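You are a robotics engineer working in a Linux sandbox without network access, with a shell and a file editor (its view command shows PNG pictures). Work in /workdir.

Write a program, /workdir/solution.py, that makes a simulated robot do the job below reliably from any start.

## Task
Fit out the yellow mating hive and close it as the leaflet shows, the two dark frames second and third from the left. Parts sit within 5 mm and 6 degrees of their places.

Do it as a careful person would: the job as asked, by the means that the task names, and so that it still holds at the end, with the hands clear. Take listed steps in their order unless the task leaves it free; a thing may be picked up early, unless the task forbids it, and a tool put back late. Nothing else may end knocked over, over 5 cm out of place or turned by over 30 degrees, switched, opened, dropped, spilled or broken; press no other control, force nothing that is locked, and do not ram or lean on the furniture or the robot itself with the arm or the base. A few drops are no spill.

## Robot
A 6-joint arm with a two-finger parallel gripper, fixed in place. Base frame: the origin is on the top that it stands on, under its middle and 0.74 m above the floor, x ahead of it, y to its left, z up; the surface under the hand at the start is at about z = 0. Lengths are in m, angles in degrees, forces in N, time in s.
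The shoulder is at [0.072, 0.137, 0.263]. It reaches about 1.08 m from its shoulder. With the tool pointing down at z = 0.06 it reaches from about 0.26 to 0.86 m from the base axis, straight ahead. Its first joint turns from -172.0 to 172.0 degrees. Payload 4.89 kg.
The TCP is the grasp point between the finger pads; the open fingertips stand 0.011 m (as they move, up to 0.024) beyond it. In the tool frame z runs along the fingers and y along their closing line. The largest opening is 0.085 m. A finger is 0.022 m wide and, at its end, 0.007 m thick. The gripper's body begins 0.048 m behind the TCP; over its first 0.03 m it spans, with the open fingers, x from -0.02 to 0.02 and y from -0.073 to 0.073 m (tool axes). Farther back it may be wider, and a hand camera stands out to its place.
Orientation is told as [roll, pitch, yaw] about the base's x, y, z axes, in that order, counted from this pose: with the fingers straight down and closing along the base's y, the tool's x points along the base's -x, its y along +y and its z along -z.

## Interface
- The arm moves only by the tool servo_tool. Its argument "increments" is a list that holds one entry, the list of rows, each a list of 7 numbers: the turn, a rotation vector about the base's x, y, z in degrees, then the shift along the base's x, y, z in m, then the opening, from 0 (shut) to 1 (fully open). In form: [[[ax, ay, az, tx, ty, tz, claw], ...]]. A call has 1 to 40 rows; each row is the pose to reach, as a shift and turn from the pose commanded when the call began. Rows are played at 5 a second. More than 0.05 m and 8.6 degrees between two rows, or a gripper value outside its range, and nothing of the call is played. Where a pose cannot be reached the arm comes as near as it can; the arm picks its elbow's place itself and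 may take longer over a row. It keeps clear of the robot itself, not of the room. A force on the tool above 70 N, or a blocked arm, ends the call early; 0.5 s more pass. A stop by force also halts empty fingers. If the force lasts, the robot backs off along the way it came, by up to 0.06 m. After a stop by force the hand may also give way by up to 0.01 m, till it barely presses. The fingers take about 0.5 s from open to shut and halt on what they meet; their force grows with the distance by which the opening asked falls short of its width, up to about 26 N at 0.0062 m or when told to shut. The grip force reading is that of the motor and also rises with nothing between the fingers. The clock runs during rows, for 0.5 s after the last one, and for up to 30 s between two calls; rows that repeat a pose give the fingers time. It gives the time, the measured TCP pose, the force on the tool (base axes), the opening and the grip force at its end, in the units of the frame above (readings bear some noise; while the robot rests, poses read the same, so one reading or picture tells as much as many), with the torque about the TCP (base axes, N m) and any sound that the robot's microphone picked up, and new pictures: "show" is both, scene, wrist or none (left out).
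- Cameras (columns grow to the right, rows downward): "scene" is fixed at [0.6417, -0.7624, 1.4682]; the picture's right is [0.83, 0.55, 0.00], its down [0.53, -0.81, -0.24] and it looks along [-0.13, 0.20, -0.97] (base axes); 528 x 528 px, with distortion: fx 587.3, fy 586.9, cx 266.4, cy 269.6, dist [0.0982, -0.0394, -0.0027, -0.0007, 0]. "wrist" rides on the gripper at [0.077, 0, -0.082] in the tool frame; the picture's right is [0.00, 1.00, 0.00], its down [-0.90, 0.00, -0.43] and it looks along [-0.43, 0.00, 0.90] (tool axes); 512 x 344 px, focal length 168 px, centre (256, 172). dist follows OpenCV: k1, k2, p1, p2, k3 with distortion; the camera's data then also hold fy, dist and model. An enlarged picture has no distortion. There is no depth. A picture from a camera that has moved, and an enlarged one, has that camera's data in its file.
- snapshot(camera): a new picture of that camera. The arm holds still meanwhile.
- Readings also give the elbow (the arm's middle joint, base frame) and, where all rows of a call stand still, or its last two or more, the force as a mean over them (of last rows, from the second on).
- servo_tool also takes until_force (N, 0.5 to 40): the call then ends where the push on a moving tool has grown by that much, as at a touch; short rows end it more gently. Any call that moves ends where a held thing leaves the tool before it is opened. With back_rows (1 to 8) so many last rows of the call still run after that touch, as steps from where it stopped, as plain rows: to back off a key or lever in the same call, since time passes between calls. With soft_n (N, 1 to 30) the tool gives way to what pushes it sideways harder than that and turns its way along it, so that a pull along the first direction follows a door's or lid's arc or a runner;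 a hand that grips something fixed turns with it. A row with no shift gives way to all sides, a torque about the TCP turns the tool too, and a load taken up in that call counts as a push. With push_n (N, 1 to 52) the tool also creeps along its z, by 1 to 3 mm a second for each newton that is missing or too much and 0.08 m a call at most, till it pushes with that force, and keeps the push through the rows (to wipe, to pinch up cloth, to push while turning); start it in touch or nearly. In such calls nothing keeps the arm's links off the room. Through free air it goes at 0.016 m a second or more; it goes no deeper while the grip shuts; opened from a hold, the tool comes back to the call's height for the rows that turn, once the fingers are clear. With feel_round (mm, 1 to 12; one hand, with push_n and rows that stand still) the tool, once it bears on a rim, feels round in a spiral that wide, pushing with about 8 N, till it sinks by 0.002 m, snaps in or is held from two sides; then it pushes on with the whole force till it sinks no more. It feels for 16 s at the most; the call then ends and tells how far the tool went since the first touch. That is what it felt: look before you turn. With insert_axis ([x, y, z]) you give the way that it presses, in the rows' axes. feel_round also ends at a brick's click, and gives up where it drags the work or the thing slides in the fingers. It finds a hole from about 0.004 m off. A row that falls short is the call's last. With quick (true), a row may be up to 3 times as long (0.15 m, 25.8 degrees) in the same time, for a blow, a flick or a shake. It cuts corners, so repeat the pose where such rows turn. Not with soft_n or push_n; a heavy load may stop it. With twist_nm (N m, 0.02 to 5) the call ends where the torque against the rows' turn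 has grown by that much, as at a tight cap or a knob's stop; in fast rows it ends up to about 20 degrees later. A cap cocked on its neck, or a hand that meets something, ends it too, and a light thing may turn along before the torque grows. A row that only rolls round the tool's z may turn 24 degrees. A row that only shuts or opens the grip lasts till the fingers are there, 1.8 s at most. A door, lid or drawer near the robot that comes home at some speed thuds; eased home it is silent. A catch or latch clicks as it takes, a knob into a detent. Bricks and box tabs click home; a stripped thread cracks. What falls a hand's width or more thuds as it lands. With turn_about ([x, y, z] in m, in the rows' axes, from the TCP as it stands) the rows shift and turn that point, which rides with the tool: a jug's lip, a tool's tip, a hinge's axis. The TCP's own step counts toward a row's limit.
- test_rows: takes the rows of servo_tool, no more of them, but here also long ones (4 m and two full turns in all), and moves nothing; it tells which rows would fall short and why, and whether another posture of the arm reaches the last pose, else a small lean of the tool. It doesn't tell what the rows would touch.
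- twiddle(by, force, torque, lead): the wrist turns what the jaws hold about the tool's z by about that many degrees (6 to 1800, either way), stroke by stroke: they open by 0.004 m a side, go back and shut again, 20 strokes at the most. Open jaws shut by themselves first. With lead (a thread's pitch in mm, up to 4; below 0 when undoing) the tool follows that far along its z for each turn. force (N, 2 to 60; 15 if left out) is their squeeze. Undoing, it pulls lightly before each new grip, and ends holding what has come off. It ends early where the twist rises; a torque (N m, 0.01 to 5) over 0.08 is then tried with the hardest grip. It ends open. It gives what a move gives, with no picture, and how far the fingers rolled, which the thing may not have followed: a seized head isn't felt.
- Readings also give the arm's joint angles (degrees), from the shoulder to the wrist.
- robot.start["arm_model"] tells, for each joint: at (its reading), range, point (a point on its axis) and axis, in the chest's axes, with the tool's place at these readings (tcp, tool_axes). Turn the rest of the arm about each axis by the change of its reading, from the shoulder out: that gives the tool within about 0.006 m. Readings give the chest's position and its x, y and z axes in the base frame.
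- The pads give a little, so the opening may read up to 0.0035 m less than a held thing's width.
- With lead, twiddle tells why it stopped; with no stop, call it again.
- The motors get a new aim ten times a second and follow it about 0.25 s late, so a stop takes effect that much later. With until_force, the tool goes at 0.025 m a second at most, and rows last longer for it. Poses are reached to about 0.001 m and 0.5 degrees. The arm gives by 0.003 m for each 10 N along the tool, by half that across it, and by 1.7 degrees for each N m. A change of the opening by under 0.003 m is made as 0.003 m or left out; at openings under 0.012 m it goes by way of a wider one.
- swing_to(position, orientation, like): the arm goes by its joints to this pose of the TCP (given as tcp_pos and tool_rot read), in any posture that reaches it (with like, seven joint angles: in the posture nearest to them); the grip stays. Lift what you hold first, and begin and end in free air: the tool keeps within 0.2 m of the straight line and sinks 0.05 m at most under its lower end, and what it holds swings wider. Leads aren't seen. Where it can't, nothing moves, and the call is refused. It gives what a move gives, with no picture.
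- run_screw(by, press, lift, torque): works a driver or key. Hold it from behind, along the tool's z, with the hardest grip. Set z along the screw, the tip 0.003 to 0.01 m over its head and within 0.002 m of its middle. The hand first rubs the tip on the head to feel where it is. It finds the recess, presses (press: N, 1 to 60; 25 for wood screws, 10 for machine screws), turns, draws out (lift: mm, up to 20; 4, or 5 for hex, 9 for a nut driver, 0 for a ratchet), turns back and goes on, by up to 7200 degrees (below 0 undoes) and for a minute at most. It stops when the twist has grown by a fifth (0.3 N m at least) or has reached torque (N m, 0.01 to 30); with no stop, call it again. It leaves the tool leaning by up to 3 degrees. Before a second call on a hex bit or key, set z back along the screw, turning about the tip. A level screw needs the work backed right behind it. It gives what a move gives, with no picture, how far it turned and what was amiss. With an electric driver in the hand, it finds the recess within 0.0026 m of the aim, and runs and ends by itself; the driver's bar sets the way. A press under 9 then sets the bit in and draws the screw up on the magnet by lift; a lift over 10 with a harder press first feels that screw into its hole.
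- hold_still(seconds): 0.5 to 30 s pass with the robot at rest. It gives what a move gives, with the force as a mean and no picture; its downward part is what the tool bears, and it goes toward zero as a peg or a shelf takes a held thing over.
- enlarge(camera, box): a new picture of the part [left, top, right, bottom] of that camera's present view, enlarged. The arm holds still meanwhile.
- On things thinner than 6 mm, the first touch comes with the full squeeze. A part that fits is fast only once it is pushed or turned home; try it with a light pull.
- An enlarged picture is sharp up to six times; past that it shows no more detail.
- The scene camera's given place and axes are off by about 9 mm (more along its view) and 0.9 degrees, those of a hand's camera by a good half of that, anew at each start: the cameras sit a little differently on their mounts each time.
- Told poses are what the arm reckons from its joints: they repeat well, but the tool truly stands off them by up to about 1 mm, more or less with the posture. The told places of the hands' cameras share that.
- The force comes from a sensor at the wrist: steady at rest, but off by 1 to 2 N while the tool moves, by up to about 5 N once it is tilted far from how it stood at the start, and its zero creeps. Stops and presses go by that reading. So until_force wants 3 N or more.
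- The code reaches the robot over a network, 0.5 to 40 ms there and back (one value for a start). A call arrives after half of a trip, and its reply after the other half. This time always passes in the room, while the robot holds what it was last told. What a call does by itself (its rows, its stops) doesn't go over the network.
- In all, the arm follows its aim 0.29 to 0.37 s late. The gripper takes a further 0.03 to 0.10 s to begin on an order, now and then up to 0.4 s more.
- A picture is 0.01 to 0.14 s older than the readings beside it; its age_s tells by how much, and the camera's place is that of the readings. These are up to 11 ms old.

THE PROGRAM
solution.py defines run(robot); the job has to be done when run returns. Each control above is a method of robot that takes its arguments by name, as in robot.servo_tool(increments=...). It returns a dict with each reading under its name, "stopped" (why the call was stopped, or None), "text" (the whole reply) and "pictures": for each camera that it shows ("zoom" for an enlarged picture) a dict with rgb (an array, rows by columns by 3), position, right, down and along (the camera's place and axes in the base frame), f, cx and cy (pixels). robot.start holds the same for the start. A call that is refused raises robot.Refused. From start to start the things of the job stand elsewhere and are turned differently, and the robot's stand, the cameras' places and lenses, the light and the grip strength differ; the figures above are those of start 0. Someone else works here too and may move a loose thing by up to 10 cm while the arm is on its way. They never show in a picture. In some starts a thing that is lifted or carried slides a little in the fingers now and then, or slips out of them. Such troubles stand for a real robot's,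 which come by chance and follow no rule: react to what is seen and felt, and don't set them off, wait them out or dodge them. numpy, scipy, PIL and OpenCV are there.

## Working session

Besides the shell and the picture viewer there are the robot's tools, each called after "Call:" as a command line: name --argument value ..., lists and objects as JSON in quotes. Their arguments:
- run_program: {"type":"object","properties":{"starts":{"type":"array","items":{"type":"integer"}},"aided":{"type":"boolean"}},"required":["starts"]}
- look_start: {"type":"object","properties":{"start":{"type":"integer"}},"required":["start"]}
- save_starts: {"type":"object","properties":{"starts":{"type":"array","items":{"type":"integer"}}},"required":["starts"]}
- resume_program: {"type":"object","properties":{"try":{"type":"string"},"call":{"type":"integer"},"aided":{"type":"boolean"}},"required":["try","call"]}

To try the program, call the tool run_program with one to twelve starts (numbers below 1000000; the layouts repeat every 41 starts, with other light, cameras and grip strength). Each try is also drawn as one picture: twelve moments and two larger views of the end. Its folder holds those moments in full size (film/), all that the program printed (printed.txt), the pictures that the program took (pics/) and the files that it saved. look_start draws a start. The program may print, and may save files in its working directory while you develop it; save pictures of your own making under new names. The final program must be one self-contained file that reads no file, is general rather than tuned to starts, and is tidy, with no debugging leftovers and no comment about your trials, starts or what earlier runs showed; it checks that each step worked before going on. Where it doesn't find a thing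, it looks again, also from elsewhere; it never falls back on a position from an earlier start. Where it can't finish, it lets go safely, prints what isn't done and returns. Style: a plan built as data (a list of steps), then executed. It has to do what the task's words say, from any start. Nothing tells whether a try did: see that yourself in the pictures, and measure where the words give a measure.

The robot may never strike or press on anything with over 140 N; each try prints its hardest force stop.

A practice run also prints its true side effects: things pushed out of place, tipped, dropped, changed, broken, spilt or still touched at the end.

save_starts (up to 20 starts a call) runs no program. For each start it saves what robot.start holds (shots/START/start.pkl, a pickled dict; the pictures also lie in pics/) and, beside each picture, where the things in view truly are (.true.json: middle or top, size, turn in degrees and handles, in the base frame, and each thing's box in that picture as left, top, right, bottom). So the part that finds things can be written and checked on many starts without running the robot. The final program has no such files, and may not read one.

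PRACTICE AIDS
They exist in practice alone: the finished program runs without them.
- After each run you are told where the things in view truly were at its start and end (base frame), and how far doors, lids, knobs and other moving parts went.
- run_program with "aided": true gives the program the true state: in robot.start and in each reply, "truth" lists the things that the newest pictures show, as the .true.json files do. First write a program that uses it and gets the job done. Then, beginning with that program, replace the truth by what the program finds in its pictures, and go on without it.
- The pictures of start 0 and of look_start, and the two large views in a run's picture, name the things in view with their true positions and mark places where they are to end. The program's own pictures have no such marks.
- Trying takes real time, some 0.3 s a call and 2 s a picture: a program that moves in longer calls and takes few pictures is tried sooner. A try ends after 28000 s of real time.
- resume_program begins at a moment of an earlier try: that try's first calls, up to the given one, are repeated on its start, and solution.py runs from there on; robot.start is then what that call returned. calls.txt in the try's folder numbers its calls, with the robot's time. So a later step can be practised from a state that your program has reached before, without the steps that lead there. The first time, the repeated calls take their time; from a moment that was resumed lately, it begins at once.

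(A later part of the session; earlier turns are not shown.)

```bash
cd /workdir && cat src/k_choose.py src/d_shapes.py
```

```text
# ---------------------------------------------------------------- choosing grips and places

STAND_OFF, LET_GO, DROP_COST = 0.065, 0.0045, 300
Transfer = namedtuple("Transfer", "cost grip opening rise spot drop")


class Spot(namedtuple("Spot", "base pose way fall cant", defaults=(0, 0))):
    """A place for a part in the frame of the `base` thing, or on the table.

    `way` leads there, in mm from it. To make room for the hand, the part may be let go `fall` mm above
    its place, or go in canted about y and right itself when it is let go.
    """

    @property
    def frame(self):
        return np.eye(4) if self.base is None else self.base.pose

    @property
    def goal(self):
        return self.frame @ self.pose

    def poses(self, drop=0.0):
        """The poses that the part is carried through."""
        foot = shift(*self.pose[:3, 3])
        canted = foot @ turn("y", self.cant) @ inverse(foot) @ self.pose
        return [self.frame @ shift(*np.multiply(offset, MM)) @ canted for offset in (*self.way, (0, 0, drop / MM))]


def at(x, y, z, yaw=0):
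    return shift(x * MM, y * MM, z * MM) @ turn("z", yaw)


def tightness(clearance):
    return 0.5 * max(0.0, 0.007 / clearance - 1) if clearance > 0.0008 else np.inf


def slant_cost(tool):
    return (angle_between(tool[:3, 2], -UP) / 40) ** 1.5


def points_down(pose, grip):
    return pose[2, :3] @ grip.pose[:3, 2] < -0.05


def backed_off(tool):
    return [tool @ shift(z=-distance) for distance in (0, 0.008, 0.02, 0.04, STAND_OFF)]


def hand_gap(room, opening, tools):
    return min(room.gap_to(hand(opening), tool, 0.007) for tool in tools)


def within_reach(bench, room, tools):
    joints = [joints_for(tool) for tool in tools]
    return (all(angles is not None for angles in joints) and np.ptp(joints, axis=0).max() < 90
            and all(room.gap_to_arm(angles, [(hand(0.04), np.eye(4))]) > 0.002 for angles in joints)
            and room.lets_turn(bench.arm.joints[0], joints[0][0]))


def fits_round(shape, grip, opening):
    """Whether the fingers, this far open, get to their place without touching the part."""
    return all(gap(hand(opening), tool, shape, np.eye(4), 0.002) > 0.0007 for tool in backed_off(grip.pose)[:4])


def pick_cost(bench, room, shape, pose, grip, rise):
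    """What it costs to take a part with this grip, and how far to open for it."""
    tool = pose @ grip.pose
    lifted = [shift(z=rise * share) @ tool for share in (0, 0.3, 1)]
    if not (within_reach(bench, room, [tool, backed_off(tool)[-1], lifted[-1]])
            and fits_round(shape, grip, grip.width + 0.003)):
        return np.inf, None
    shut = hand_gap(room, grip.width, lifted)
    options = []
    for play in (0.012, 0.007, 0.004, 0.0025) if shut > 0.0008 else ():
        opening = grip.width + 2 * play
        if fits_round(shape, grip, opening):
            options.append((tightness(min(shut, hand_gap(room, opening, backed_off(tool)))) + tightness(play), opening))
            if options[-1][0] == 0:
                break
    return min(options, default=(np.inf, None))


def place_cost(bench, room, grip, spot):
    """What it costs to set a part down with this grip, and how far above its place to let go."""
    tools = [pose @ grip.pose for pose in spot.poses()]
    if not within_reach(bench, room, [tools[-1], tools[0], backed_off(tools[-1])[-1]]):
        return np.inf, None
    options = []
    for drop in MM * np.arange(0, spot.fall + 1, 2):
        if options and min(options)[0] < DROP_COST * drop:
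            break
        tools = [pose @ grip.pose for pose in spot.poses(drop)]
        way = [*tools, *(shift(z=height) @ tools[-1] for height in (0.01, 0.025))]
        clearance = min(hand_gap(room, grip.width, way),
                        hand_gap(room, grip.width + LET_GO, backed_off(tools[-1])) + 0.002)
        options.append((tightness(clearance) + DROP_COST * drop, drop))
    return min(options)


def best_transfer(bench, thing, pose, spots, without=(), limit=12.0):
    """The cheapest way to carry a thing from a pose to one of the spots with one grip, or None."""
    room = Room(bench.bodies(thing, *without))
    rise = next((rise for rise in (0.03, 0.06) if thing.name not in HANGING
                 and room.gap_to(thing.shape, shift(z=rise) @ pose) > 0.012), 0.11)
    spots = [spot._replace(pose=twin) for spot in spots for twin in thing.twins(spot.pose)]
    spots = [(spot, spot.goal) for spot in spots]
    options = []
    for number, grip in enumerate(thing.kind.grips):
        start = joints_for(pose @ grip.pose) if points_down(pose, grip) else None
        for spot, goal in spots if start is not None else ():
            tool = goal @ grip.pose
            end = joints_for(tool) if points_down(goal, grip) else None
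            if end is not None:
                cost = grip.cost + slant_cost(pose @ grip.pose) + slant_cost(tool) + np.abs(end - start).max() / 500
                cost += sum(angle_between(pose[:3, :3] @ grip.pose[:3, 2], way) < 6 for way in thing.tried_grips)
                options.append((cost + max(abs(start[5]), abs(end[5]), 140) / 30 - 140 / 30, number, spot))
    best, picks = None, {}
    for cost, number, spot in sorted(options, key=lambda option: option[0]):
        grip = thing.kind.grips[number]
        if cost > limit:
            break
        if number not in picks:
            picks[number] = pick_cost(bench, room, thing.shape, pose, grip, rise)
        if cost + picks[number][0] < limit:
            placing, drop = place_cost(bench, room, grip, spot)
            if cost + picks[number][0] + placing < limit:
                best = Transfer(cost + picks[number][0] + placing, grip, picks[number][1], rise, spot, drop)
                limit = 0.8 * best.cost - 0.1
    return best


def ground_heights(bodies, points):
    """The height of what lies topmost at each of the points (x, y)."""
    sky = np.column_stack([points, np.ones(len(points))])
    depths = [shape.cast(apply(inverse(pose), sky), np.tile(-pose[2, :3], (len(sky), 1)))[0] for shape, pose in bodies]
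    return np.maximum(0, 1 - np.min(depths, axis=0))


def free_spots(bench, thing, attitudes=UPRIGHT, count=4):
    """Places on the table or a board with room all round, the roomiest and handiest first."""
    bodies = bench.bodies(thing)
    table = Delaunay(np.vstack([apply(pose, shape.corners)[:, :2] for shape, pose in bodies]))
    grid = np.mgrid[-0.2:1.1:0.02, -0.8:0.8:0.02].transpose(1, 2, 0)
    heights = ground_heights(bodies + FIXTURES, grid.reshape(-1, 2)).reshape(grid.shape[:2])
    heights[table.find_simplex(grid) < 0] = 1
    stances = [resting(thing.shape, attitude) for attitude in attitudes]
    footprint = max(np.linalg.norm(apply(stance, thing.shape.corners)[:, :2], axis=1).max() for stance in stances)
    flat = sum(0.02 * distance_transform_edt(np.abs(heights - level) < 0.004) for level in (0.0, 0.008))
    room = 0.02 * distance_transform_edt(heights < 0.012)
    score = np.where(flat > footprint + 0.015, np.minimum(room - footprint, 0.08), -1)
    score = score - 0.1 * np.abs(np.linalg.norm(grid - HUB[:2], axis=2) - 0.55)
    yaws = range(0, 360 // thing.kind.turns if attitudes is UPRIGHT else 360, 45)
    spots = []
    for _ in range(count):
        i, j = np.unravel_index(score.argmax(), score.shape)
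        if score[i, j] > -0.5:
            spots += [Spot(None, shift(*grid[i, j], heights[i, j]) @ turn("z", yaw) @ stance, [(0, 0, 25)], 2)
                      for stance in stances for yaw in yaws]
        score[max(0, i - 4):i + 5, max(0, j - 4):j + 5] = -1
    return spots


def rack_spots(bench, thing):
    """Places where a frame, held aslant by a lug, is let go just over the rack's rails, so that it swings upright."""
    rack = bench.first("frame rack")
    room, spots = Room(bench.bodies(thing, rack)), []
    for tilt, notch, side in itertools.product((36, 24), RACK_NOTCHES, (0, 180)):
        poses = (rack.pose @ at(notch, 0, RAIL_Z + 22, side) @ at(aside, 0, 0) @ turn("y", tilt)
                 @ shift(*-thing.shape.cores[0]) for aside in (0, 10, 20))
        clear = (pose for pose in poses if room.gap_to(thing.shape, pose) > 0.004)
        spots += [Spot(None, pose, [100 * pose[:3, 2]], 12) for pose in itertools.islice(clear, 1)]
    return spots


def rests(bench, thing):
    """Places to set a part down at, in order to take it with another grip."""
    if thing.name in HANGING:
        room = Room(bench.bodies(thing, bench.first("frame rack")))
        homes = [other.home @ shift(*other.shape.cores[0] - thing.shape.cores[0]) for other in bench.things
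                 if other.name in HANGING and other.home is not None]
        return ([Spot(None, home, [(0, 0, 100)], 6) for home in homes if room.gap_to(thing.shape, home) > 0.004]
                + rack_spots(bench, thing))
    if thing.shape is SLIDE:
        hooked_on_walls = [Spot(bench.hive, at(75, y, SPACER_Z - 34.3, yaw), [(0, away, 46), (0, 0, 12)])
                           for y, yaw, away in ((68.4, 0, 4), (-68.4, 180, -4), (46.1, 180, -4), (-46.1, 0, 4))]
        return hooked_on_walls + free_spots(bench, thing, thing.kind.lying[:1], 2)
    return free_spots(bench, thing)


def next_transfer(bench, thing, spot):
    """What to carry next, and how, to get the thing to the spot.

    That is the thing itself, straight there or by way of a rest; else what blocks it; else the thing to an open place.
    """
    best = best_transfer(bench, thing, thing.pose, [spot])
    cost = best.cost if best else 20
    for rest in rests(bench, thing) if cost > 7 else ():
        second = best_transfer(bench, thing, rest.goal, [spot], limit=min(10, cost - 2))
        first = second and best_transfer(bench, thing, thing.pose, [rest], limit=min(12, cost - second.cost - 1))
        if first:
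            best, cost = first, first.cost + second.cost
            if cost < 9:
                break
    if best:
        return thing, best
    places = thing.middle, spot.goal[:3, 3]
    loose = [other for other in bench.loose() if other is not thing]
    nearest = sorted(loose, key=lambda other: other.shape.distance(apply(inverse(other.pose), places)).min())[:3]
    for count, other in enumerate(nearest, 1):
        if best_transfer(bench, thing, thing.pose, [spot, *rests(bench, thing)[:8]], nearest[:count]):
            elsewhere = [rest for rest in rests(bench, other) if other.error(rest.goal)[0] > 0.04]
            aside = best_transfer(bench, other, other.pose, elsewhere)
            if aside:
                return other, aside
    for attitudes in (thing.kind.lying, (thing.pose,)):
        best = best_transfer(bench, thing, thing.pose, free_spots(bench, thing, attitudes, 2))
        if best:
            return thing, best
    raise Trouble(f"no way was found to take the {thing.name}")


# ---------------------------------------------------------------- what the things look like

NOTCHES = [-97.1 + 31.06 * i for i in range(5)]
EXCLUDER_NOTCH, FEEDER_X, ENTRANCE_X = 56.1, 90.0, -35.0
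FLOOR_Z, RIM_Z, SPACER_Z, LEDGE_Z = 12.0, 98.0, 104.3, 110.6
BIG_HOLE_X, SMALL_HOLE_X = 90.0, -50.6


def hive_solids():
    """The hive body: x runs to the right for someone who faces the entrance, y away from them."""
    solids = [box("pale", (-125, 125), (-62.4, 62.4), (0, FLOOR_Z)),
              box("pale", (ENTRANCE_X - 50, ENTRANCE_X + 50), (-100, -62.4), (0, FLOOR_Z))]
    stops = [-113] + [x + side for x in NOTCHES for side in (-8.8, 8.8)]
    stops += [EXCLUDER_NOTCH - 6.8, EXCLUDER_NOTCH + 6.8, 113]
    for sign in (-1, 1):
        wall = sign * 52.1, sign * 62.4
        solids.append(box("yellow", (-115, 115), wall, (FLOOR_Z, RIM_Z)))
        solids.append(box("yellow", (sign * 115, sign * 125), (-62.4, 62.4), (FLOOR_Z, LEDGE_Z)))
        lip = [(121.1, LEDGE_Z), (125, LEDGE_Z), (125, 117.8), (123.9, 117.8), (121.1, 114)]
        solids.append(prism("yellow", "y", (-62.4, 62.4), [(sign * x, z) for x, z in lip]))
        post = [(58.5, RIM_Z), (62.4, RIM_Z), (62.4, 117.8), (61.5, 117.8), (58.5, 114)]
        solids += [prism("yellow", "x", xs, [(sign * y, z) for y, z in post]) for xs in both(110, 121.1)]
        for a, b in zip(stops[::2], stops[1::2]):
            solids.append(prism("pale", "y", wall, [(a, RIM_Z), (b, RIM_Z), (b, 101), (b - 3, SPACER_Z),
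                                                    (a + 3, SPACER_Z), (a, 101)]))
        guide = [(25.8, FLOOR_Z), (32.1, FLOOR_Z), (32.1, 48.3), (28.3, 48.3), (25.8, 45.5)]
        solids.append(prism("pale", "y", (-73.5, -62.4), [(ENTRANCE_X + sign * x, z) for x, z in guide]))
        solids.append(prism("pale", "x", (ENTRANCE_X + sign * 19, ENTRANCE_X + sign * 25.8),
                            [(-73.5, FLOOR_Z), (-69.4, FLOOR_Z), (-69.4, 45.5), (-72, 48.3), (-73.5, 48.3)]))
    colour, disc = drum("cloth", [(40, -62.9), (40, -62.4)], 60.2, 53, sides=16)
    return solids + [(colour, disc[:, [0, 2, 1]])]


def sheet_solids():
    """The leaflet's sheet, in strips; it leans back by 30 degrees."""
    face = np.linspace((-96.8, 2.8), (53.3, 265.4), 4)
    return [prism("white", "x", (-210, 210), [a, b, b + (2.9, -1.6), a + (2.9, -1.6)]) for a, b in zip(face, face[1:])]


RACK_NOTCHES, RAIL_Z = [-112.5 + 45 * i for i in range(6)], 92


def rack_solids():
    solids = [box("dark", (-149, 149), (-249, 71), (0, 8))]
    for ys in both(51.5, 62):
        solids.append(box("dark", (-134, 134), ys, (79, RAIL_Z)))
        solids += [box("dark", (x - 13.5, x + 13.5), ys, (RAIL_Z, 99)) for x in range(-90, 91, 45)]
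        solids += [box("dark", xs, ys, (8, 99)) for xs in both(120, 134)]
    return solids


HIVE = Shape(hive_solids())
SHEET = Shape(sheet_solids())
LEAFLET = Shape(sheet_solids() + [box("white", (-210, 210), (-95, 96), (0, 4))]
                + [prism("white", "x", xs, [(-93, 4), (96, 4), (26, 213)]) for xs in both(124, 127)])
RACK = Shape(rack_solids())
TRAY = Shape([box("dark", (-149, 149), (-159.6, 159.6), (0, 8)), drum("dark", [(26, 8), (26, 53.5)], 35.5, 119, 16),
              drum("black", [(13, 53.5), (13, 53.6)], 35.5, 119, 16)]
             + [box("dark", (16, 75), (25 + a, 25 + b), (8, 25)) for a, b in both(3, 8.8)])
BASIN = Shape([box("white", (-140, 140), (-105, 105), (0, 5)), drum("cloth", [(150, 5), (130, 50)], sides=8)]
              + [box("white", (-145, 145), ys, (5, 98)) for ys in both(105, 111)]
              + [box("white", xs, (-105, 105), (5, 98)) for xs in both(140, 146)])
STAND = Shape([box("black", (-140, 153), (-217, 137), (65, 100)), drum("black", [(260, 0), (260, 70)], sides=12),
               drum("black", [(180, 100), (150, 330)], 60, 0, 12)])
POST = Shape([drum("black", [(52, 100), (52, 1100)], -88, -170, 12)])
FIXTURES = [(POST, np.eye(4)), (STAND, np.eye(4))]
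UPPER_LIMB = Shape([drum("white", [(120, -490), (120, 65)], 0, 138, 8),
                    box("black", (-60, 60), (0, 205), (-485, -365))])
SLIDE = Shape([box("red", (-25, 25), (-4.8, 0), (9.4, 50)), box("red", (-7.5, 7.5), (-27.7, -4.8), (34.3, 50))]
              + [prism("red", "y", (-4.8, 0), [(k * 6, 9.4), (k * 25, 9.4), (k * 25, 1.5), (k * 23.5, 0), (k * 6, 0)])
                 for k in (-1, 1)])
FEEDER = Shape([box("green", (-20.5, 20.5), (-50, 50), (0, 3)), box("green", (-17.5, 17.5), (-5, 5), (3, 96))]
               + [box("green", xs, (-50, 50), (3, 60)) for xs in both(17.5, 20.5)]
               + [box("green", (-17.5, 17.5), ys, (3, 60)) for ys in both(47, 50)])
CANDY = Shape([box("white", (-14.2, 14.2), (-16.7, 16.7), (0, 89.7))])
EXCLUDER = Shape([box("blue", (-6, 6), (-60, 60), (82, 94)), box("blue", (-1.5, 1.5), (-50, 50), (0, 82))])
PALE_FRAME = Shape([box("pale", (-8, 8), (-60, 60), (76, 88)), box("pale", (-6, 6), (-49, 49), (0, 6)),
                    box("wax", (-3, 3), (-43, 43), (6, 76))]
                   + [box("pale", (-6, 6), ys, (6, 76)) for ys in both(43, 49)])
DARK_FRAME = Shape([box("brown", (-8, 8), (-60, 60), (76, 88)), box("comb", (-6, 6), (-49, 49), (0, 76))])
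CROWN = Shape([box("pale", (-120, 120), (-57.5, 57.5), (0, 8)), box("brown", (-20, 40), (-8, 8), (8, 22)),
               drum("dark", [(24, -0.05), (24, 8.05)], BIG_HOLE_X, sides=16),
               drum("dark", [(14, -0.05), (14, 8.05)], SMALL_HOLE_X, sides=16)])
CORK = Shape([drum("cork", [(32, 6), (32, 19.5), (29.5, 21)]), drum("cork", [(21, 0), (22, 6)])])
CAGE = Shape([drum("orange", [(22, 44), (22, 56.5), (19, 58)]), drum("orange", [(12, 0), (12, 44)], sides=16)])
ROOF = Shape([box("pine", (-134, 134), (-71.5, 71.5), (42, 47)), box("pale", (-93, 93), (-9, 9), (47, 62))]
             + [box("pine", xs, (-71.5, 71.5), (0, 42)) for xs in both(129, 134)]
             + [box("pine", (-129, 129), ys, (0, 42)) for ys in both(66.5, 71.5)])

FULL_OPENING = 0.085


def fingertip(opening):
    """How far the fingertips stand beyond the TCP: they swing forward as they shut."""
    return np.sqrt(0.0571 ** 2 - (opening / 2 - 0.005) ** 2) - 0.0323


@lru_cache(maxsize=None)
def hand_shape(opening_mm):
    half, tip = opening_mm / 2, fingertip(opening_mm * MM) / MM
    solids = [box("black", (-30, 30), (-38, 38), (-100, -64)), drum("black", [(80, -150), (80, -100)], sides=12),
              box("black", (40, 100), (-45, 45), (-120, -80))]
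    for sign in (-1, 1):
        for width, outline in (
                (11, [(half, tip), (half + 7, tip), (half + 8, tip - 37.5), (half, tip - 37.5)]),
                (11, [(half + 7, tip - 6), (half + 12.8, tip - 6), (half + 12.8, tip - 22), (half + 7, tip - 22)]),
                (11, [(half + 7, tip - 22), (half + 12.8, tip - 22), (half + 30, tip - 48), (half + 1, tip - 50)]),
                (19.5, [(half + 2, tip - 41), (half + 14, tip - 41), (20, -82), (6, -76)]),
                (14, [(half + 29, tip - 48), (half + 16, tip - 52), (30, -92),
                      (66 + half / 6, -92), (66 + half / 6, -70)])):
            solids.append(prism("black", "x", (-width, width), [(sign * y, z) for y, z in outline]))
    return Shape(solids)


def hand(opening):
    return hand_shape(round(opening / MM))


PAD_FACE = [(-11, -26.9), (11, -26.9), (11, 8.6), (9, 10.6), (-9, 10.6), (-11, 8.6)]
OPEN_PADS = Shape([prism("black", "y", ys, PAD_FACE) for ys in both(42.65, 43.9)]
                  + [prism("blue", "y", ys, PAD_FACE) for ys in both(43.9, 50.1)])
```

```bash
cd /workdir && cat plainv.py dv.py; cat src/e_sight.py; ls runs/070_start20749/pics | grep png | head -40 | tr '\n' ' '; head -70 runs/070_start20749/calls.txt | tr '\n' ';'
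```

```text
# views from the saved pictures of a plain run
from dv import *
def pviews(run,ids,cam=None,opening=0.04):
    V=[]
    for i in ids:
        f=glob.glob(f'runs/{run}/pics/{i:03d}_*.png')[0]
        J=json.load(open(f[:-4]+'.json')); J['rgb']=cv2.imread(f)[:,:,::-1].copy()
        if cam is None: cam=Camera(dict(rgb=J['rgb'],f=168))
        v=View(J,cam,[]); t=v.mount@inverse(CAMERA_IN_TOOL); v.foreground=[(hand(opening),t)]; v.tool=t; v.id=i; V.append(v)
    return V,cam
def allids(run): return [int(f.split('/')[-1].split('_')[0]) for f in sorted(glob.glob(f'runs/{run}/pics/*.png')) if 'scene' not in f]
# dev helpers on top of src
import lib,pickle,glob,json,time,sys; lib.load(globals())
from mont import mont
np.set_printoptions(precision=3,suppress=True,linewidth=160)
NAMES={'mating hive body':HIVE,'pale wax frame':PALE_FRAME,'dark comb frame':DARK_FRAME,'bee candy block':CANDY,'entrance slide':SLIDE,'hive feeder':FEEDER,'queen excluder':EXCLUDER,'crown board':CROWN,'queen cage':CAGE,'feed hole cork':CORK,'hive roof':ROOF,'mating hive leaflet':LEAFLET}
def tpose(t):
    sh=NAMES[t['name']]
    return shift(*t['centre'])@turn('z',t['yaw'])@turn('x',t['tilt'] if 'slide' in t['name'] else 0)@shift(*-sh.middle)
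def tool(l):
    T=shift(*l['tcp']); T[:3,:3]=Rotation.from_euler('xyz',l['rot'],degrees=True).as_matrix()@np.diag([-1.,1,-1]); return T
def getviews(s,cam):
    L=pickle.load(open(f'runs/007_start{s}/log.pkl','rb'))
    V=[]
    for l in L[2:]:
        v=View(l['pic'],cam,[(hand(l['width']),tool(l))]); v.tag=l['tag']; v.truth=l['truth']; V.append(v)
    cam.balance(V[:3])
    tr=[t for t in L[0]['truth'] if t['name'] in NAMES]
    for l in L[1:]:
        for n in NAMES:
            a=[t for t in l['truth'] if t['name']==n]
            if len(a)>sum(t['name']==n for t in tr): tr=[t for t in tr if t['name']!=n]+a
    return V,tr
def overlay(v,bodies,k=2,crop=None):
    im=cv2.resize(v.rgb,None,fx=k,fy=k,interpolation=cv2.INTER_CUBIC)
    for i,(sh,T) in enumerate(bodies):
        P=visible_edges(v,sh,T,[b for j,b in enumerate(bodies) if j!=i])[0]
        for q in v.project(apply(T,P)): cv2.circle(im,tuple(np.round(((q+0.5)*k-0.5)*8).astype(int)),7,(0,255,255),-1,cv2.LINE_AA,3)
    return im
def labels(v,bodies,st=2):
    U,W=np.meshgrid(np.arange(0,v.size[0],st),np.arange(0,v.size[1],st)); px=np.column_stack([U.ravel(),W.ravel()])
    rays=unit(np.column_stack([(px-v.centre)/v.focal,np.ones(len(px))]))@v.pose[:3,:3].T; o=v.pose[:3,3]
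    best=np.full(len(px),np.inf); lab=np.full(len(px),-1); who=np.full(len(px),-1); up=np.zeros(len(px))
    for i,(sh,T) in enumerate(list(bodies)+v.foreground):
        near=np.where(np.linalg.norm(np.cross(rays,apply(T,sh.middle)-o),axis=1)<sh.radius)[0]
        for a in range(0,len(near),5000):
            n=near[a:a+5000]; r,f=sh.cast(apply(inverse(T),o),rays[n]@T[:3,:3]); ok=r<best[n]
            best[n[ok]]=r[ok]; lab[n[ok]]=sh.colours[f[ok]]; who[n[ok]]=i; up[n[ok]]=sh.planes[f[ok],:3]@T[2,:3]
    G=o+rays*(-o[2]/np.minimum(rays[:,2],-1e-6))[:,None]
    return lab.reshape(U.shape),who.reshape(U.shape),up.reshape(U.shape),G.reshape(*U.shape,3),v.rgb[::st,::st]
import re
def survey(s,run='011'):
    L,tr=pickle.load(open(f'runs/{run}_start{s}/log.pkl','rb')); cam=Camera(L[0]["pic"])
    V=[View(l['pic'],cam,[(hand(0.085),l['tool']),(STAND,np.eye(4)),(UPPER_LIMB,arm_frames(l['q'])[1])]) for l in L]; cam.balance(V)
    return V,[t for t in tr if t['name'] in NAMES],L
KN={'mating hive body':'hive','pale wax frame':'pale frame','dark comb frame':'dark frame','bee candy block':'candy block','entrance slide':'entrance slide','hive feeder':'feeder','queen excluder':'excluder','crown board':'crown board','queen cage':'queen cage','feed hole cork':'cork','hive roof':'roof','mating hive leaflet':'leaflet'}
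def truth_bench(s):
    st=pickle.load(open(f'shots/{s}/start.pkl','rb'))
    class Rb: start=st
    b=Bench(Rb()); T=json.load(open(glob.glob(f'shots/{s}/pics/*scene.true.json')[0])); T=T if isinstance(T,list) else T['things']
    for t in T:
        if t['name'] in KN:
            th=[x for x in b.things if x.name==KN[t['name']] and x.pose is None][0]; th.pose=tpose(t)
    ex=b.first('excluder').pose; b.first('frame rack').pose=shift(*ex[:2,3])@turn('z',heading(ex[:3,0]))@shift(0.0225)
    # board: guess from the parts that stand on it
    on=[x.middle[:2] for x in b.things if x.name in('feeder','candy block','queen cage','crown board')]
    a=45 if s not in(0,8) else 0
    b.first('parts board').pose=shift(*(np.mean(on,0)+[0.02,0]))@turn('z',a); b.first('parts board').shape=Shape([box("dark", (-149, 149), (-159.6, 159.6), (0, 8))])
    return b
_runs={}; __all__=None; del __all__
def runlog(run):
    if run not in _runs: _runs[run]=pickle.load(open(f'runs/{run}/log.pkl','rb'))
    return _runs[run]
def bench_of(S):
    class Rb: start=dict(pictures=dict(wrist=dict(rgb=np.zeros((344,512,3)),f=S['focal'])),grip_width=S['width'],tcp_pos=[0,0,0],tool_rot=[0,0,0],**{'joint angles':np.insert(S['joints'],2,0)})
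    b=Bench(Rb()); b.arm.pose=S['tool']; b.arm.opening=S['opening']
    for n,p,s in S['things']:
        t=[t for t in b.things if t.name==n and not hasattr(t,'_set')][0]; t._set=1; t.pose,t.seat=p,s
    b.hive.looks=joined([(HIVE,np.eye(4))]+[(t.shape,t.seat) for t in b.things if t.seat is not None])
    b.camera.correction=S['corr'].copy()
    for t,h in zip(b.things,S.get('homes',[])): t.home=h
    for i,st in zip(S.get('called',[]),[s for s in PLAN if s[1].__name__=='install']): b.things[i].spot=Spot(b.first(st[3]),*st[4:]); b.called.append(b.things[i])
    if S['gains'] is not None: b.camera.palette=make_palette(S['gains'])
    b.load=None if S['load'] is None else b.things[S['load']]; b.load_pose,b.load_width=S['load_pose'],S['load_width']; b.leaflet_home=S['home']
    return b
def replay(run,ids):
    """bench at the last of these pictures, and the views"""
    L=runlog(run)[0]; b=bench_of(L[ids[-1]]['state']); V=[]
    for i in ids:
        l=L[i]; S=l['state']; fg=[(hand(S['opening'] if S['load'] is None else max(S['width'],0)),S['tool'])]
        if S['load'] is not None: fg.append((KINDS[S['things'][S['load']][0]].shape,S['tool']@S['load_pose']))
        m=l['mount']; v=View(dict(rgb=cv2.imdecode(l['png'],1),f=l['f'],cx=l['centre'][0]+.5,cy=l['centre'][1]+.5,position=m[:3,3],right=m[:3,0],down=m[:3,1],along=m[:3,2]),b.camera,fg+[(STAND,np.eye(4)),(UPPER_LIMB,arm_frames(S['joints'])[1])])
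        v.truth=l['truth']; v.id=i; V.append(v)
    return b,V
def sheet(ims,cols=3,out='tmp/a.png'):
    ims=list(ims); ims+=[np.zeros_like(ims[0])]*(-len(ims)%cols)
    cv2.imwrite(out,np.vstack([np.hstack(ims[i:i+cols]) for i in range(0,len(ims),cols)])[:,:,::-1])


# ---------------------------------------------------------------- matching solids to pictures

class Camera:
    """What is learnt about the wrist camera: how it sits on its mount, and its colour cast."""

    AS_MOUNTED = np.diag(np.array([6 * MM] * 3 + [0.008] * 3) ** -2.0)

    def __init__(self, picture):
        self.size, self.focal = np.array(picture["rgb"].shape[1::-1]), picture["f"]
        self.correction, self.certainty, self.palette = np.zeros(6), self.AS_MOUNTED, None

    def balance(self, views):
        """Learn the colour cast from the table top in these views."""
        ground = np.array([(r * np.cos(a), r * np.sin(a), 0) for r in np.arange(0.3, 0.95, 0.015)
                           for a in np.radians(np.arange(-80, 30, 1.5))])
        samples = [view.sample(view.project(ground)[None], 1)[0, view.frames(view.project(ground))] for view in views]
        self.palette = make_palette(white_balance(np.vstack(samples)))

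    def chances(self, rgb, colours):
        """The chance that each pixel shows the colour of that number."""
        code = np.clip(rgb, 0, 255).astype(np.int32) >> 2
        return self.palette[code[..., 0] << 12 | code[..., 1] << 6 | code[..., 2], colours]


class View:
    """A picture, with the place it was taken from and the hand (and its load) in the foreground."""

    def __init__(self, picture, camera, foreground):
        self.camera, self.foreground, self.rgb = camera, foreground, picture["rgb"]
        self.focal, self.centre = picture["f"], np.array([picture["cx"], picture["cy"]]) - 0.5
        self.size = np.array(self.rgb.shape[1::-1])
        self.mount = shift(*picture["position"])
        axes = np.column_stack([picture[axis] for axis in ("right", "down", "along")])
        self.mount[:3, :3] = Rotation.from_matrix(axes).as_matrix()
        self.blurs = {}

    @property
    def pose(self):
        return self.mount @ twist(self.camera.correction)

    def in_front_of(self, shape):
        return [body for body in self.foreground if body[0] is not shape]

    def project(self, points):
        local = apply(inverse(self.pose), points)
        return self.centre + self.focal * local[..., :2] / np.maximum(local[..., 2:], 1e-4)

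    def frames(self, pixels, margin=3):
        return ((pixels > margin) & (pixels < self.size - 1 - margin)).all(-1)

    def render(self, bodies, block):
        """For square blocks of pixels: the range to the nearest of the (shape, pose) bodies, and its colour."""
        pixels = np.stack(np.meshgrid(*(np.arange(0, size, block) + (block - 1) / 2 for size in self.size)), axis=-1)
        rays = unit(np.insert((pixels - self.centre) / self.focal, 2, 1, axis=-1))
        ranges, colours = np.full(rays.shape[:2], np.inf), np.zeros(rays.shape[:2], int)
        for shape, pose in bodies:
            eye = inverse(pose) @ self.pose
            for ray_row, range_row, colour_row in zip(rays, ranges, colours):
                reach, face = shape.cast(eye[:3, 3], ray_row @ eye[:3, :3].T)
                nearer = reach < range_row
                range_row[nearer], colour_row[nearer] = reach[nearer], shape.colours[face[nearer]]
        return ranges, colours

    @cached_property
    def free_range(self):
        """For blocks of 8 by 8 pixels: how far the view is free of the foreground."""
        return minimum_filter(self.render(self.foreground, 8)[0], 3)

    def repainted(self, rgb):
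        view = copy.copy(self)
        view.rgb, view.blurs = rgb, {}
        return view

    def without(self, bodies):
        """The view with all painted over that looks as these bodies should."""
        colours = self.render(bodies, 4)[1]
        alike = self.camera.chances(cv2.resize(self.rgb, colours.shape[::-1], interpolation=cv2.INTER_AREA), colours)
        explained = cv2.resize(cv2.blur(alike, (3, 3)), tuple(self.size)) > 0.55
        return self.repainted(np.where(explained[..., None], BLANK, self.rgb))

    def shows(self, points, pixels):
        blocks = pixels.clip(0, self.size - 1).astype(int) // 8
        ranges = np.linalg.norm(points - self.mount[:3, 3], axis=-1)
        return self.frames(pixels) & (ranges < self.free_range[blocks[..., 1], blocks[..., 0]])

    def sample(self, pixels, blur):
        blur = round(max(blur, 0.6), 1)
        if blur not in self.blurs:
            self.blurs[blur] = cv2.GaussianBlur(self.rgb.astype(np.float32), (0, 0), blur)
        return cv2.remap(self.blurs[blur], pixels.astype(np.float32), None, cv2.INTER_CUBIC,
                         borderMode=cv2.BORDER_REPLICATE)


def unhidden(points, origin, bodies):
    """Which of the points show from `origin` past the (shape, pose) bodies."""
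    free = np.ones(len(points), bool)
    ranges = np.linalg.norm(points - origin, axis=1)
    rays = unit(points - origin)
    for shape, pose in bodies:
        middle = apply(pose, shape.middle) - origin
        near = free & (np.linalg.norm(np.cross(rays, middle), axis=1) < shape.radius)
        if near.any():
            free[near] = shape.cast(apply(inverse(pose), origin), rays[near] @ pose[:3, :3])[0] > ranges[near] - MM
    return free


def visible_edges(view, shape, pose, others):
    origin = view.pose[:3, 3]
    pixel = np.linalg.norm(apply(pose, shape.middle) - origin) / view.focal
    points, across, colours = shape.outline(apply(inverse(pose), origin), max(4 * pixel, shape.radius / 40))
    keep = view.frames(view.project(apply(pose, points)))
    keep[keep] = unhidden(apply(pose, points[keep]), origin, view.in_front_of(shape) + others)
    return points[keep], across[keep], colours[keep]


def seek_edges(view, pixels, normals, colours, width):
    """Along each normal: how far off an edge between the expected colours lies, how sure that is, and how well lit."""
    step = max(0.5, width / 4)
    offsets = step * np.arange(-14, 15)
    lines = pixels[:, None] + offsets[:, None] * normals[:, None]
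    aside = 1.5 * step * normals[:, None, ::-1] * [1, -1]
    profile = sum(view.sample(lines + k * aside, 0.7 * step) for k in (-1, 0, 1)) / 3
    slope = np.linalg.norm(profile[:, 2:] - profile[:, :-2], axis=2)
    before, here, after = slope[:, 2:-4], slope[:, 3:-3], slope[:, 4:-2]
    at = offsets[4:-4] + step * np.clip(0.5 * (before - after) / np.minimum(before - 2 * here + after, -1e-6), -1, 1)
    strength = np.where((here > before) & (here >= after), here ** 2 / (here ** 2 + 7 ** 2), 0)
    reach = int(np.clip(round(2 / step), 2, 4))
    agreement = 1.0
    for side, seen in enumerate((profile[:, 4 - reach:25 - reach], profile[:, 4 + reach:25 + reach])):
        beyond = colours[:, [side]] < 0
        chance = view.camera.chances(seen, np.where(beyond, colours[:, [1 - side]], colours[:, [side]]))
        agreement = agreement * np.where(beyond, 1 - 0.75 * chance, 0.05 + 0.95 * chance)
    weights = strength * agreement * np.exp(-0.5 * (at / width) ** 2)
    light = np.clip((profile[:, 14 - reach:15 + reach].max((1, 2)) - 45) / 70, 0.08, 1)
    return (weights * at).sum(1) / (weights.sum(1) + 1e-9), weights.max(1), light


Match = namedtuple("Match", "pose quality")


def fit(shape, pose, views, leeway, reach, others=(), pivot=None, calibrate=False):
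    """Move the shape till its edges lie on those in the views.

    `leeway` is how far it may be off, in three shifts (mm) and three turns along and about the axes
    of `pivot`; `reach` is how far edges are first looked for. With `calibrate`, the camera's mount
    is fitted too.
    """
    camera, others = views[0].camera, list(others)
    pivot = shift(*apply(pose, shape.middle)) if pivot is None else pivot
    axes, hinge = pivot[:3, :3], apply(inverse(pose), pivot[:3, 3])
    prior = block_diag(np.diag(np.multiply(leeway, [MM] * 3 + [np.radians(1)] * 3) ** -2.0),
                       camera.certainty * (1 if calibrate else 1e10))
    moved = np.zeros(12)
    widths = list(np.geomspace(reach, 0.4 * MM, 2 + int(2.5 * np.log(reach / (0.4 * MM))))) + [0.4 * MM]
    for round_, width in enumerate([reach] + widths):
        if round_ % 3 == 0:
            edges = [visible_edges(view, shape, pose, others) for view in views]
        middle = apply(pose, hinge)
        normal, pull, scores = prior.copy(), -prior @ moved, [np.zeros((0, 2))]
        for view, (points, across, colours) in zip(views, edges):
            if len(points) < 4:
                continue
            points, across = apply(pose, points), across @ pose[:3, :3].T
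            eye = view.pose
            pixel = np.linalg.norm(points - eye[:3, 3], axis=1).mean() / view.focal
            pixels = view.project(points)
            motion = (view.project(points + 1e-5 * across) - pixels) / 1e-5
            tangent = view.project(points + 1e-5 * np.cross(across, unit(points - eye[:3, 3]))) - pixels
            normals = unit(tangent[:, ::-1] * [1, -1])
            gain = (motion * normals).sum(1)
            normals, gain = normals * np.sign(gain)[:, None], np.abs(gain)
            offsets, sure, light = seek_edges(view, pixels, normals, colours, max(width / pixel, 1.2))
            rows = np.hstack([across @ axes, np.cross(points - middle, across) @ axes,
                              -across @ eye[:3, :3], -np.cross(points - eye[:3, 3], across) @ eye[:3, :3]])
            noise = (0.6 * pixel) ** 2 + (0.3 * MM) ** 2 + (0.5 * width) ** 2
            weights = sure / (sure + 0.2) * min(1, 60 / len(points)) / noise
            normal += rows.T @ (rows * weights[:, None])
            pull += rows.T @ (weights * offsets / gain)
            scores.append(np.column_stack([sure * light, light])[colours[:, 0] != colours[:, 1]])
        step = np.linalg.solve(normal, pull)
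        moved += step
        pose = shift(*middle) @ twist(np.concatenate([axes @ step[:3], axes @ step[3:6]])) @ shift(*-middle) @ pose
        if calibrate:
            camera.correction = camera.correction + step[6:]
            camera.certainty = np.linalg.inv(np.linalg.inv(normal)[6:, 6:])
    found, expected = np.vstack(scores).sum(0)
    return Match(pose, found / (expected + 5))
000_scene.png 000_wrist.png 004_wrist.png 006_wrist.png 009_wrist.png 011_wrist.png 013_wrist.png 016_wrist.png 018_wrist.png 021_wrist.png 024_wrist.png 026_zoom.png 029_zoom.png 033_zoom.png 048_zoom.png 052_zoom.png 054_zoom.png 057_zoom.png 061_zoom.png 063_zoom.png 066_zoom.png 068_zoom.png 071_zoom.png 073_zoom.png 075_zoom.png 079_zoom.png 083_zoom.png 085_zoom.png 088_zoom.png 090_zoom.png 093_zoom.png 095_zoom.png 098_zoom.png 100_zoom.png 102_zoom.png 105_zoom.png 111_zoom.png 112_zoom.png 119_zoom.png 121_zoom.png 1 3.1 s servo_tool;2 7.8 s servo_tool;3 7.8 s snapshot;4 12.3 s servo_tool;5 12.4 s snapshot;6 14.9 s servo_tool;7 14.9 s snapshot;8 17.0 s servo_tool;9 17.1 s snapshot;10 19.4 s servo_tool;11 19.4 s snapshot;12 21.5 s servo_tool;13 21.6 s snapshot;14 23.9 s servo_tool;15 23.9 s snapshot;16 27.4 s servo_tool;17 27.4 s snapshot;18 59.3 s servo_tool;19 59.4 s snapshot;20 63.6 s servo_tool;21 63.6 s enlarge;22 68.8 s servo_tool;23 68.9 s enlarge;24 73.8 s servo_tool;25 74.7 s servo_tool;26 74.7 s enlarge;27 82.4 s servo_tool;28 84.3 s servo_tool;29 88.1 s servo_tool;30 89.8 s servo_tool;31 91.3 s servo_tool;32 96.3 s servo_tool;33 98.2 s servo_tool;34 99.7 s servo_tool;35 103.2 s servo_tool;36 105.4 s servo_tool;37 105.4 s enlarge;38 110.4 s servo_tool;39 111.3 s servo_tool;40 111.3 s enlarge;41 114.6 s servo_tool;42 114.7 s enlarge;43 118.2 s servo_tool;44 118.2 s enlarge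;45 123.3 s servo_tool;46 125.7 s servo_tool;47 125.8 s enlarge;48 129.2 s servo_tool;49 129.2 s enlarge;50 137.7 s servo_tool;51 137.8 s enlarge;52 142.8 s servo_tool;53 142.8 s enlarge;54 145.8 s servo_tool;55 145.8 s enlarge;56 149.2 s servo_tool;57 149.2 s enlarge;58 152.6 s servo_tool;59 152.6 s enlarge;60 157.6 s servo_tool;61 158.7 s servo_tool;62 158.7 s enlarge;63 170.6 s servo_tool;64 172.2 s servo_tool;65 172.3 s enlarge;66 176.8 s servo_tool;67 176.9 s enlarge;68 181.6 s servo_tool;69 181.7 s enlarge;70 189.2 s servo_tool;
```

```bash
cd /workdir && ls; ls exp; ls shots | wc -l; ls shots | tr '\n' ' '; cat exp/log.py; cat ed.py
```

```text
build.py
dev.py
dv.py
ed.py
ev.sh
ev2.sh
exp
inner.py
inner2.py
lg.sh
lgn.sh
lib.py
m1.py
m10.py
m2.py
m3.py
m4.py
m5.py
m6.py
m7.py
m8.py
m9.py
mfit.py
mk.sh
mock.py
mock2.py
mock2_lib.py
mock3.py
mont.py
pics
plainv.py
postures.py
rel.sh
resume.py
roofm.py
runs
shots
solution.py
src
start0
t1.py
t10.py
t11.py
t12.py
t13.py
t14.py
t15.py
t16.py
t17.py
t18.py
t19.py
t2.py
t20.py
t21.py
t22.py
t23.py
t24.py
t25.py
t26.py
t27.py
t28.py
t29.py
t3.py
t30.py
t31.py
t32.py
t33.py
t34.py
t35.py
t36.py
t37.py
t38.py
t39.py
t4.py
t40.py
t41.py
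t42.py
t43.py
t44.py
t45.py
t46.py
t47.py
t48.py
t49.py
t5.py
t50.py
t51.py
t52.py
t53.py
t54.py
t55.py
t56.py
t57.py
t58.py
t59.py
t6.py
t60.py
t61.py
t62.py
t63.py
t64.py
t65.py
t66.py
t67.py
t68.py
t69.py
t7.py
t70.py
t71.py
t8.py
t80.py
t81.py
t82.py
t9.py
tmp
unused.py
v1.py
v2.py
v3.py
v4.py
v5.py
v6.py
v7.py
vw.py
vw2.py
base.py
corkout.py
drop.py
drop2.py
drop3.py
e1.py
e2.py
e3.py
e4.py
e5.py
e6.py
flat.py
fold.py
land.py
log.py
probe.py
probe36.py
rel.py
s1.py
selfcol.py
188
0 1 10 100 101 102 1025 1026 1027 1028 1029 103 1030 1031 1032 1033 1034 1035 1036 1037 1038 1039 104 1040 1041 1042 1043 1044 1045 1046 1047 1048 1049 105 1050 1051 1052 1053 1054 1055 1056 1057 1058 1059 106 1060 1061 1062 1063 1066 1067 1068 1069 107 1070 1071 1072 1073 1074 1075 1076 1077 1078 1079 108 1080 1081 1082 1083 1084 1085 1086 1087 1088 1089 1090 1091 1092 1093 1094 1095 1096 1097 1098 1099 11 1100 1101 1102 1103 1104 1107 1108 118 12 123 124 125 126 127 128 13 14 15 159 16 17 18 19 2 20 200 21 22 23 24 241 25 26 282 3 323 36 364 4 405 41 42 43 44 446 45 46 47 48 487 49 5 50 51 52 528 53 54 55 56 569 57 58 59 6 60 61 610 62 63 64 65 651 66 67 692 7 733 77 774 8 815 82 83 84 85 856 86 87 88 89 9 90 91 92 93 94 95 96 97 98 99 # ---- dev tail: logging
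import pickle as _pk, time as _tm, traceback as _tb
_KN={'mating hive body':'hive','pale wax frame':'pale frame','dark comb frame':'dark frame','bee candy block':'candy block','entrance slide':'entrance slide','hive feeder':'feeder','queen excluder':'excluder','crown board':'crown board','queen cage':'queen cage','feed hole cork':'cork','hive roof':'roof','mating hive leaflet':'leaflet'}
class _D: n=0; t=0.0; truth={}; views=[]; states=[]; t0=_tm.time(); f=None; bench=None; gains=None; resume=None; stop=None; last=None; cap=4000
def _log(*a):
    print('%4d %5.0f %5.0f'%(_D.n,_D.t,_tm.time()-_D.t0),*a,file=_D.f,flush=True)
def _f(a,k=1,p=1): return '['+' '.join(('%.'+str(p)+'f')%(x*k) for x in np.ravel(a))+']'
def _note_truth(r):
    new={}
    for t in r.get('truth') or []:
        if t['name'] in _KN and 'centre' in t: new.setdefault(_KN[t['name']],[]).append(t)
    if r.get('pictures') or _D.n==0:
        for n,ts in new.items():
            old=[o for o in _D.truth.get(n,[]) if all(np.linalg.norm(np.subtract(o['centre'],t['centre']))>0.01 for t in ts)]
            for t in ts:
                t['n']=_D.n; b=_D.bench
                if b and _D.truth.get(n) and not (b.load and b.load.name==n):
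                    o=min(_D.truth[n],key=lambda o:np.linalg.norm(np.subtract(o['centre'],t['centre']))); d=np.subtract(t['centre'],o['centre'])
                    if np.linalg.norm(d)>0.004 and _D.last!=n: _log(' MOVED',n,_f(d,1e3,0),'yaw',o.get('yaw'),t.get('yaw'),'tilt',t.get('tilt'),'since',o['n'])
            _D.truth[n]=(ts+old)[:KINDS[n].count+(KINDS[n].count>1)]
def _err(thing,pose=None):
    pose=thing.pose if pose is None else pose
    ts=_D.truth.get(thing.name)
    if not ts or pose is None: return ''
    m=apply(pose,thing.shape.middle); t=min(ts,key=lambda t:np.linalg.norm(m-t['centre']))
    per=360/thing.kind.turns
    dy=(heading(pose[:3,0])-t.get('yaw',np.nan)+per/2)%per-per/2
    return 'err%s%s dyaw %.1f tilt %.1f/%.1f'%('' if t['n']>=_D.n-1 else '(old)',_f(m-t['centre'],1e3),dy if thing.kind.turns<3 else 0,angle_between(pose[:3,2],(0,0,1)),t.get('tilt',np.nan))
class _Robot:
    def __init__(s,r): s.r=r; s.start=r.start; s.Refused=r.Refused; _note_truth(r.start)
    def __getattr__(s,name):
        def call(**k):
            _D.n+=1
            if _tm.time()-_D.t0>_D.cap: raise RuntimeError('dev time cap')
            r=getattr(s.r,name)(**k); _D.t=r.get('time',_D.t); _note_truth(r)
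            if name=='servo_tool':
                rows=np.array(k['increments'][0]); g={a:b for a,b in k.items() if a!='increments'}
                odd=[l for l in r['text'].split('\n') if not l.startswith('stopped') and any(w in l.lower() for w in ('sound','heard','leant','short','left the','slid','thud','click'))]
                _log('   servo',len(rows),_f(rows[-1,3:6],1e3,0),g or '','z %.1f'%(r['tcp_pos'][2]*1e3),'F',_f(r['ft_force']),'w %.1f g %.0f'%(r['grip_width']*1e3,r['grasp_force']),'STOP '+str(r['stopped']) if r.get('stopped') else '',*odd)
            return r
        return call
def _wrap(name,after=None,before=None,owner=None):
    old=getattr(owner,name) if owner else globals()[name]
    def new(*a,**k):
        if before: before(*a,**k)
        t=_tm.time(); r=old(*a,**k)
        if after: after(r,_tm.time()-t,*a,**k)
        return r
    if owner: setattr(owner,name,new)
    else: globals()[name]=new
def _state(b):
    return dict(n=_D.n,things=[(t.name,t.pose,t.seat) for t in b.things],homes=[t.home for t in b.things],called=[b.things.index(t) for t in b.called],corr=b.camera.correction.copy(),gains=_D.gains,home=b.leaflet_home,opening=b.arm.opening,
                load=b.things.index(b.load) if b.load else None,load_pose=b.load_pose,load_width=b.load_width,tool=b.arm.pose,joints=b.arm.joints,width=b.arm.width,focal=b.camera.focal)
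def _pic(v,dt,b,*a,**k):
    v.id=len(_D.views)
    _D.views.append(dict(png=cv2.imencode('.png',v.rgb)[1],f=v.focal,centre=v.centre,mount=v.mount,state=_state(b),truth={n:list(t) for n,t in _D.truth.items()}))
    _log('  pic',v.id,'zoom %.1f'%(v.focal/b.camera.focal),'eye',_f(v.mount[:3,3],1e3,0))
_wrap('picture',_pic,owner=Bench)
_wrap('make_palette',lambda r,dt,g:setattr(_D,'gains',g))
_Q=[]
_wrap('judge',lambda r,dt,*a,**k:_Q.append(r.quality))
_wrap('recognise',lambda r,dt,b,t,views,*a,**k:_log(' recognise',t.name,[v.id for v in views],r,'q',_f(_Q[:1]+sorted(_Q[1:])[::-1][:3],1,2),_f(t.middle,1e3,0) if t.pose is not None else None,_err(t),'%.0fs'%dt),lambda *a,**k:_Q.clear())
_F=[]
_wrap('fit',lambda r,dt,*a,**k:_F.append(r.quality))
_wrap('study_load',lambda r,dt,b,views:_log(' load',b.load.name,[v.id for v in views],'q',_f(_F[:1]+sorted(_F[1:])[::-1][:1],1,2),'moved',_f(apply(b.load_pose,b.load.shape.middle)-apply(_D.lp,b.load.shape.middle),1e3),_f(rotation_between(_D.lp,b.load_pose)),_err(b.load,b.arm.pose@b.load_pose)),lambda b,v:(_F.clear(),setattr(_D,'lp',b.load_pose)))
_wrap('calibrate',lambda r,dt,b,*v:_log(' calibrate',_f(b.camera.correction[:3],1e3),_f(np.degrees(b.camera.correction[3:]),1,2),_err(b.hive)))
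def _tr(r,dt,b,t,spot):
    c,tr=r; sl=lambda T:angle_between(T[:3,2],(0,0,-1))
    _log(' transfer',c.name,'to',tr.spot.base and tr.spot.base.name,'final' if tr.spot.way is spot.way else 'REST','cost %.1f lean %d,%d width %.1f open %.1f rise %d drop %d'%(tr.cost,sl(c.pose@tr.grip.pose),sl(tr.spot.goal@tr.grip.pose),tr.grip.width*1e3,tr.opening*1e3,tr.rise*1e3,tr.drop*1e3),'grip',_f(tr.grip.pose[:3,3],1e3),'%.0fs'%dt)
_wrap('next_transfer',_tr)
_wrap('take',None,lambda b,t,*a:setattr(_D,'last',t.name))
for _n in ('take','set_down','line_up','let_go','recover','locate','carry_leaflet','look_hive_over'):
    _wrap(_n,None,lambda b,*a,_n=_n,**k:_log(' >',_n,getattr(a[0],'name','') if a else ''))
_wrap('sits_well',lambda r,dt,b,t,tol:_log(' sits_well',t.name,r,'q',_f(_Q[-1:],1,2),'off',_f(t.error(t.spot.goal)[0],1e3),'%.1f'%t.error(t.spot.goal)[1],_err(t)))
_ti=Trouble.__init__
Trouble.__init__=lambda s,*a:(_ti(s,*a),_log(' TROUBLE',*a) if 'does not stay' not in a[0] else None)[0]
def run(robot):
    _D.f=open('log.txt','w'); robot=_Robot(robot); first=0
    if _D.resume:
        S=_pk.loads(_D.resume); robot.start=dict(robot.start,pictures=dict(wrist=dict(rgb=np.zeros((344,512,3)),f=S['focal']))); _D.n=S['n']; first=S['step']
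    b=_D.bench=Bench(robot)
    if _D.resume:
        for t,(n,p,s) in zip(b.things,S['things']): t.pose,t.seat=p,s
        for t,h in zip(b.things,S['homes']): t.home=h
        for i,st in zip(S['called'],[s for s in PLAN if s[1].__name__=='install']): b.things[i].spot=Spot(b.first(st[3]),*st[4:]); b.called.append(b.things[i])
        b.redraw_hive()
        b.camera.correction=S['corr']; b.camera.palette=make_palette(S['gains']); b.leaflet_home=S['home']; b.arm.opening=S['opening']
    def marked(i,st):
        def act(b,*a):
            if _D.stop is not None and i>=_D.stop and i<len(PLAN): raise Trouble('dev stop')
            _D.states.append(dict(_state(b),step=i)); _log('STEP',i,st[0]); globals()[st[1].__name__](b,*a)
        return (st[0],act,*st[2:])
    try:
        done=execute(b,[marked(i,s) for i,s in enumerate(PLAN)][first:])
        if execute(b,[marked(i+len(PLAN),s) for i,s in enumerate(TIDY_UP)]) and done: print('ALL DONE')
    except Exception: print(_tb.format_exc()[-900:])
    finally:
        _pk.dump((_D.views,_D.states),open('log.pkl','wb')); print('calls',_D.n,'pics',len(_D.views),'robot s %.0f real s %.0f'%(_D.t,_tm.time()-_D.t0))
def sub(f,a,b):
    f='/workdir/src/'+f+'.py' if '/' not in f else f
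    t=open(f).read(); assert t.count(a)==1,(f,a,t.count(a)); open(f,'w').write(t.replace(a,b))
```

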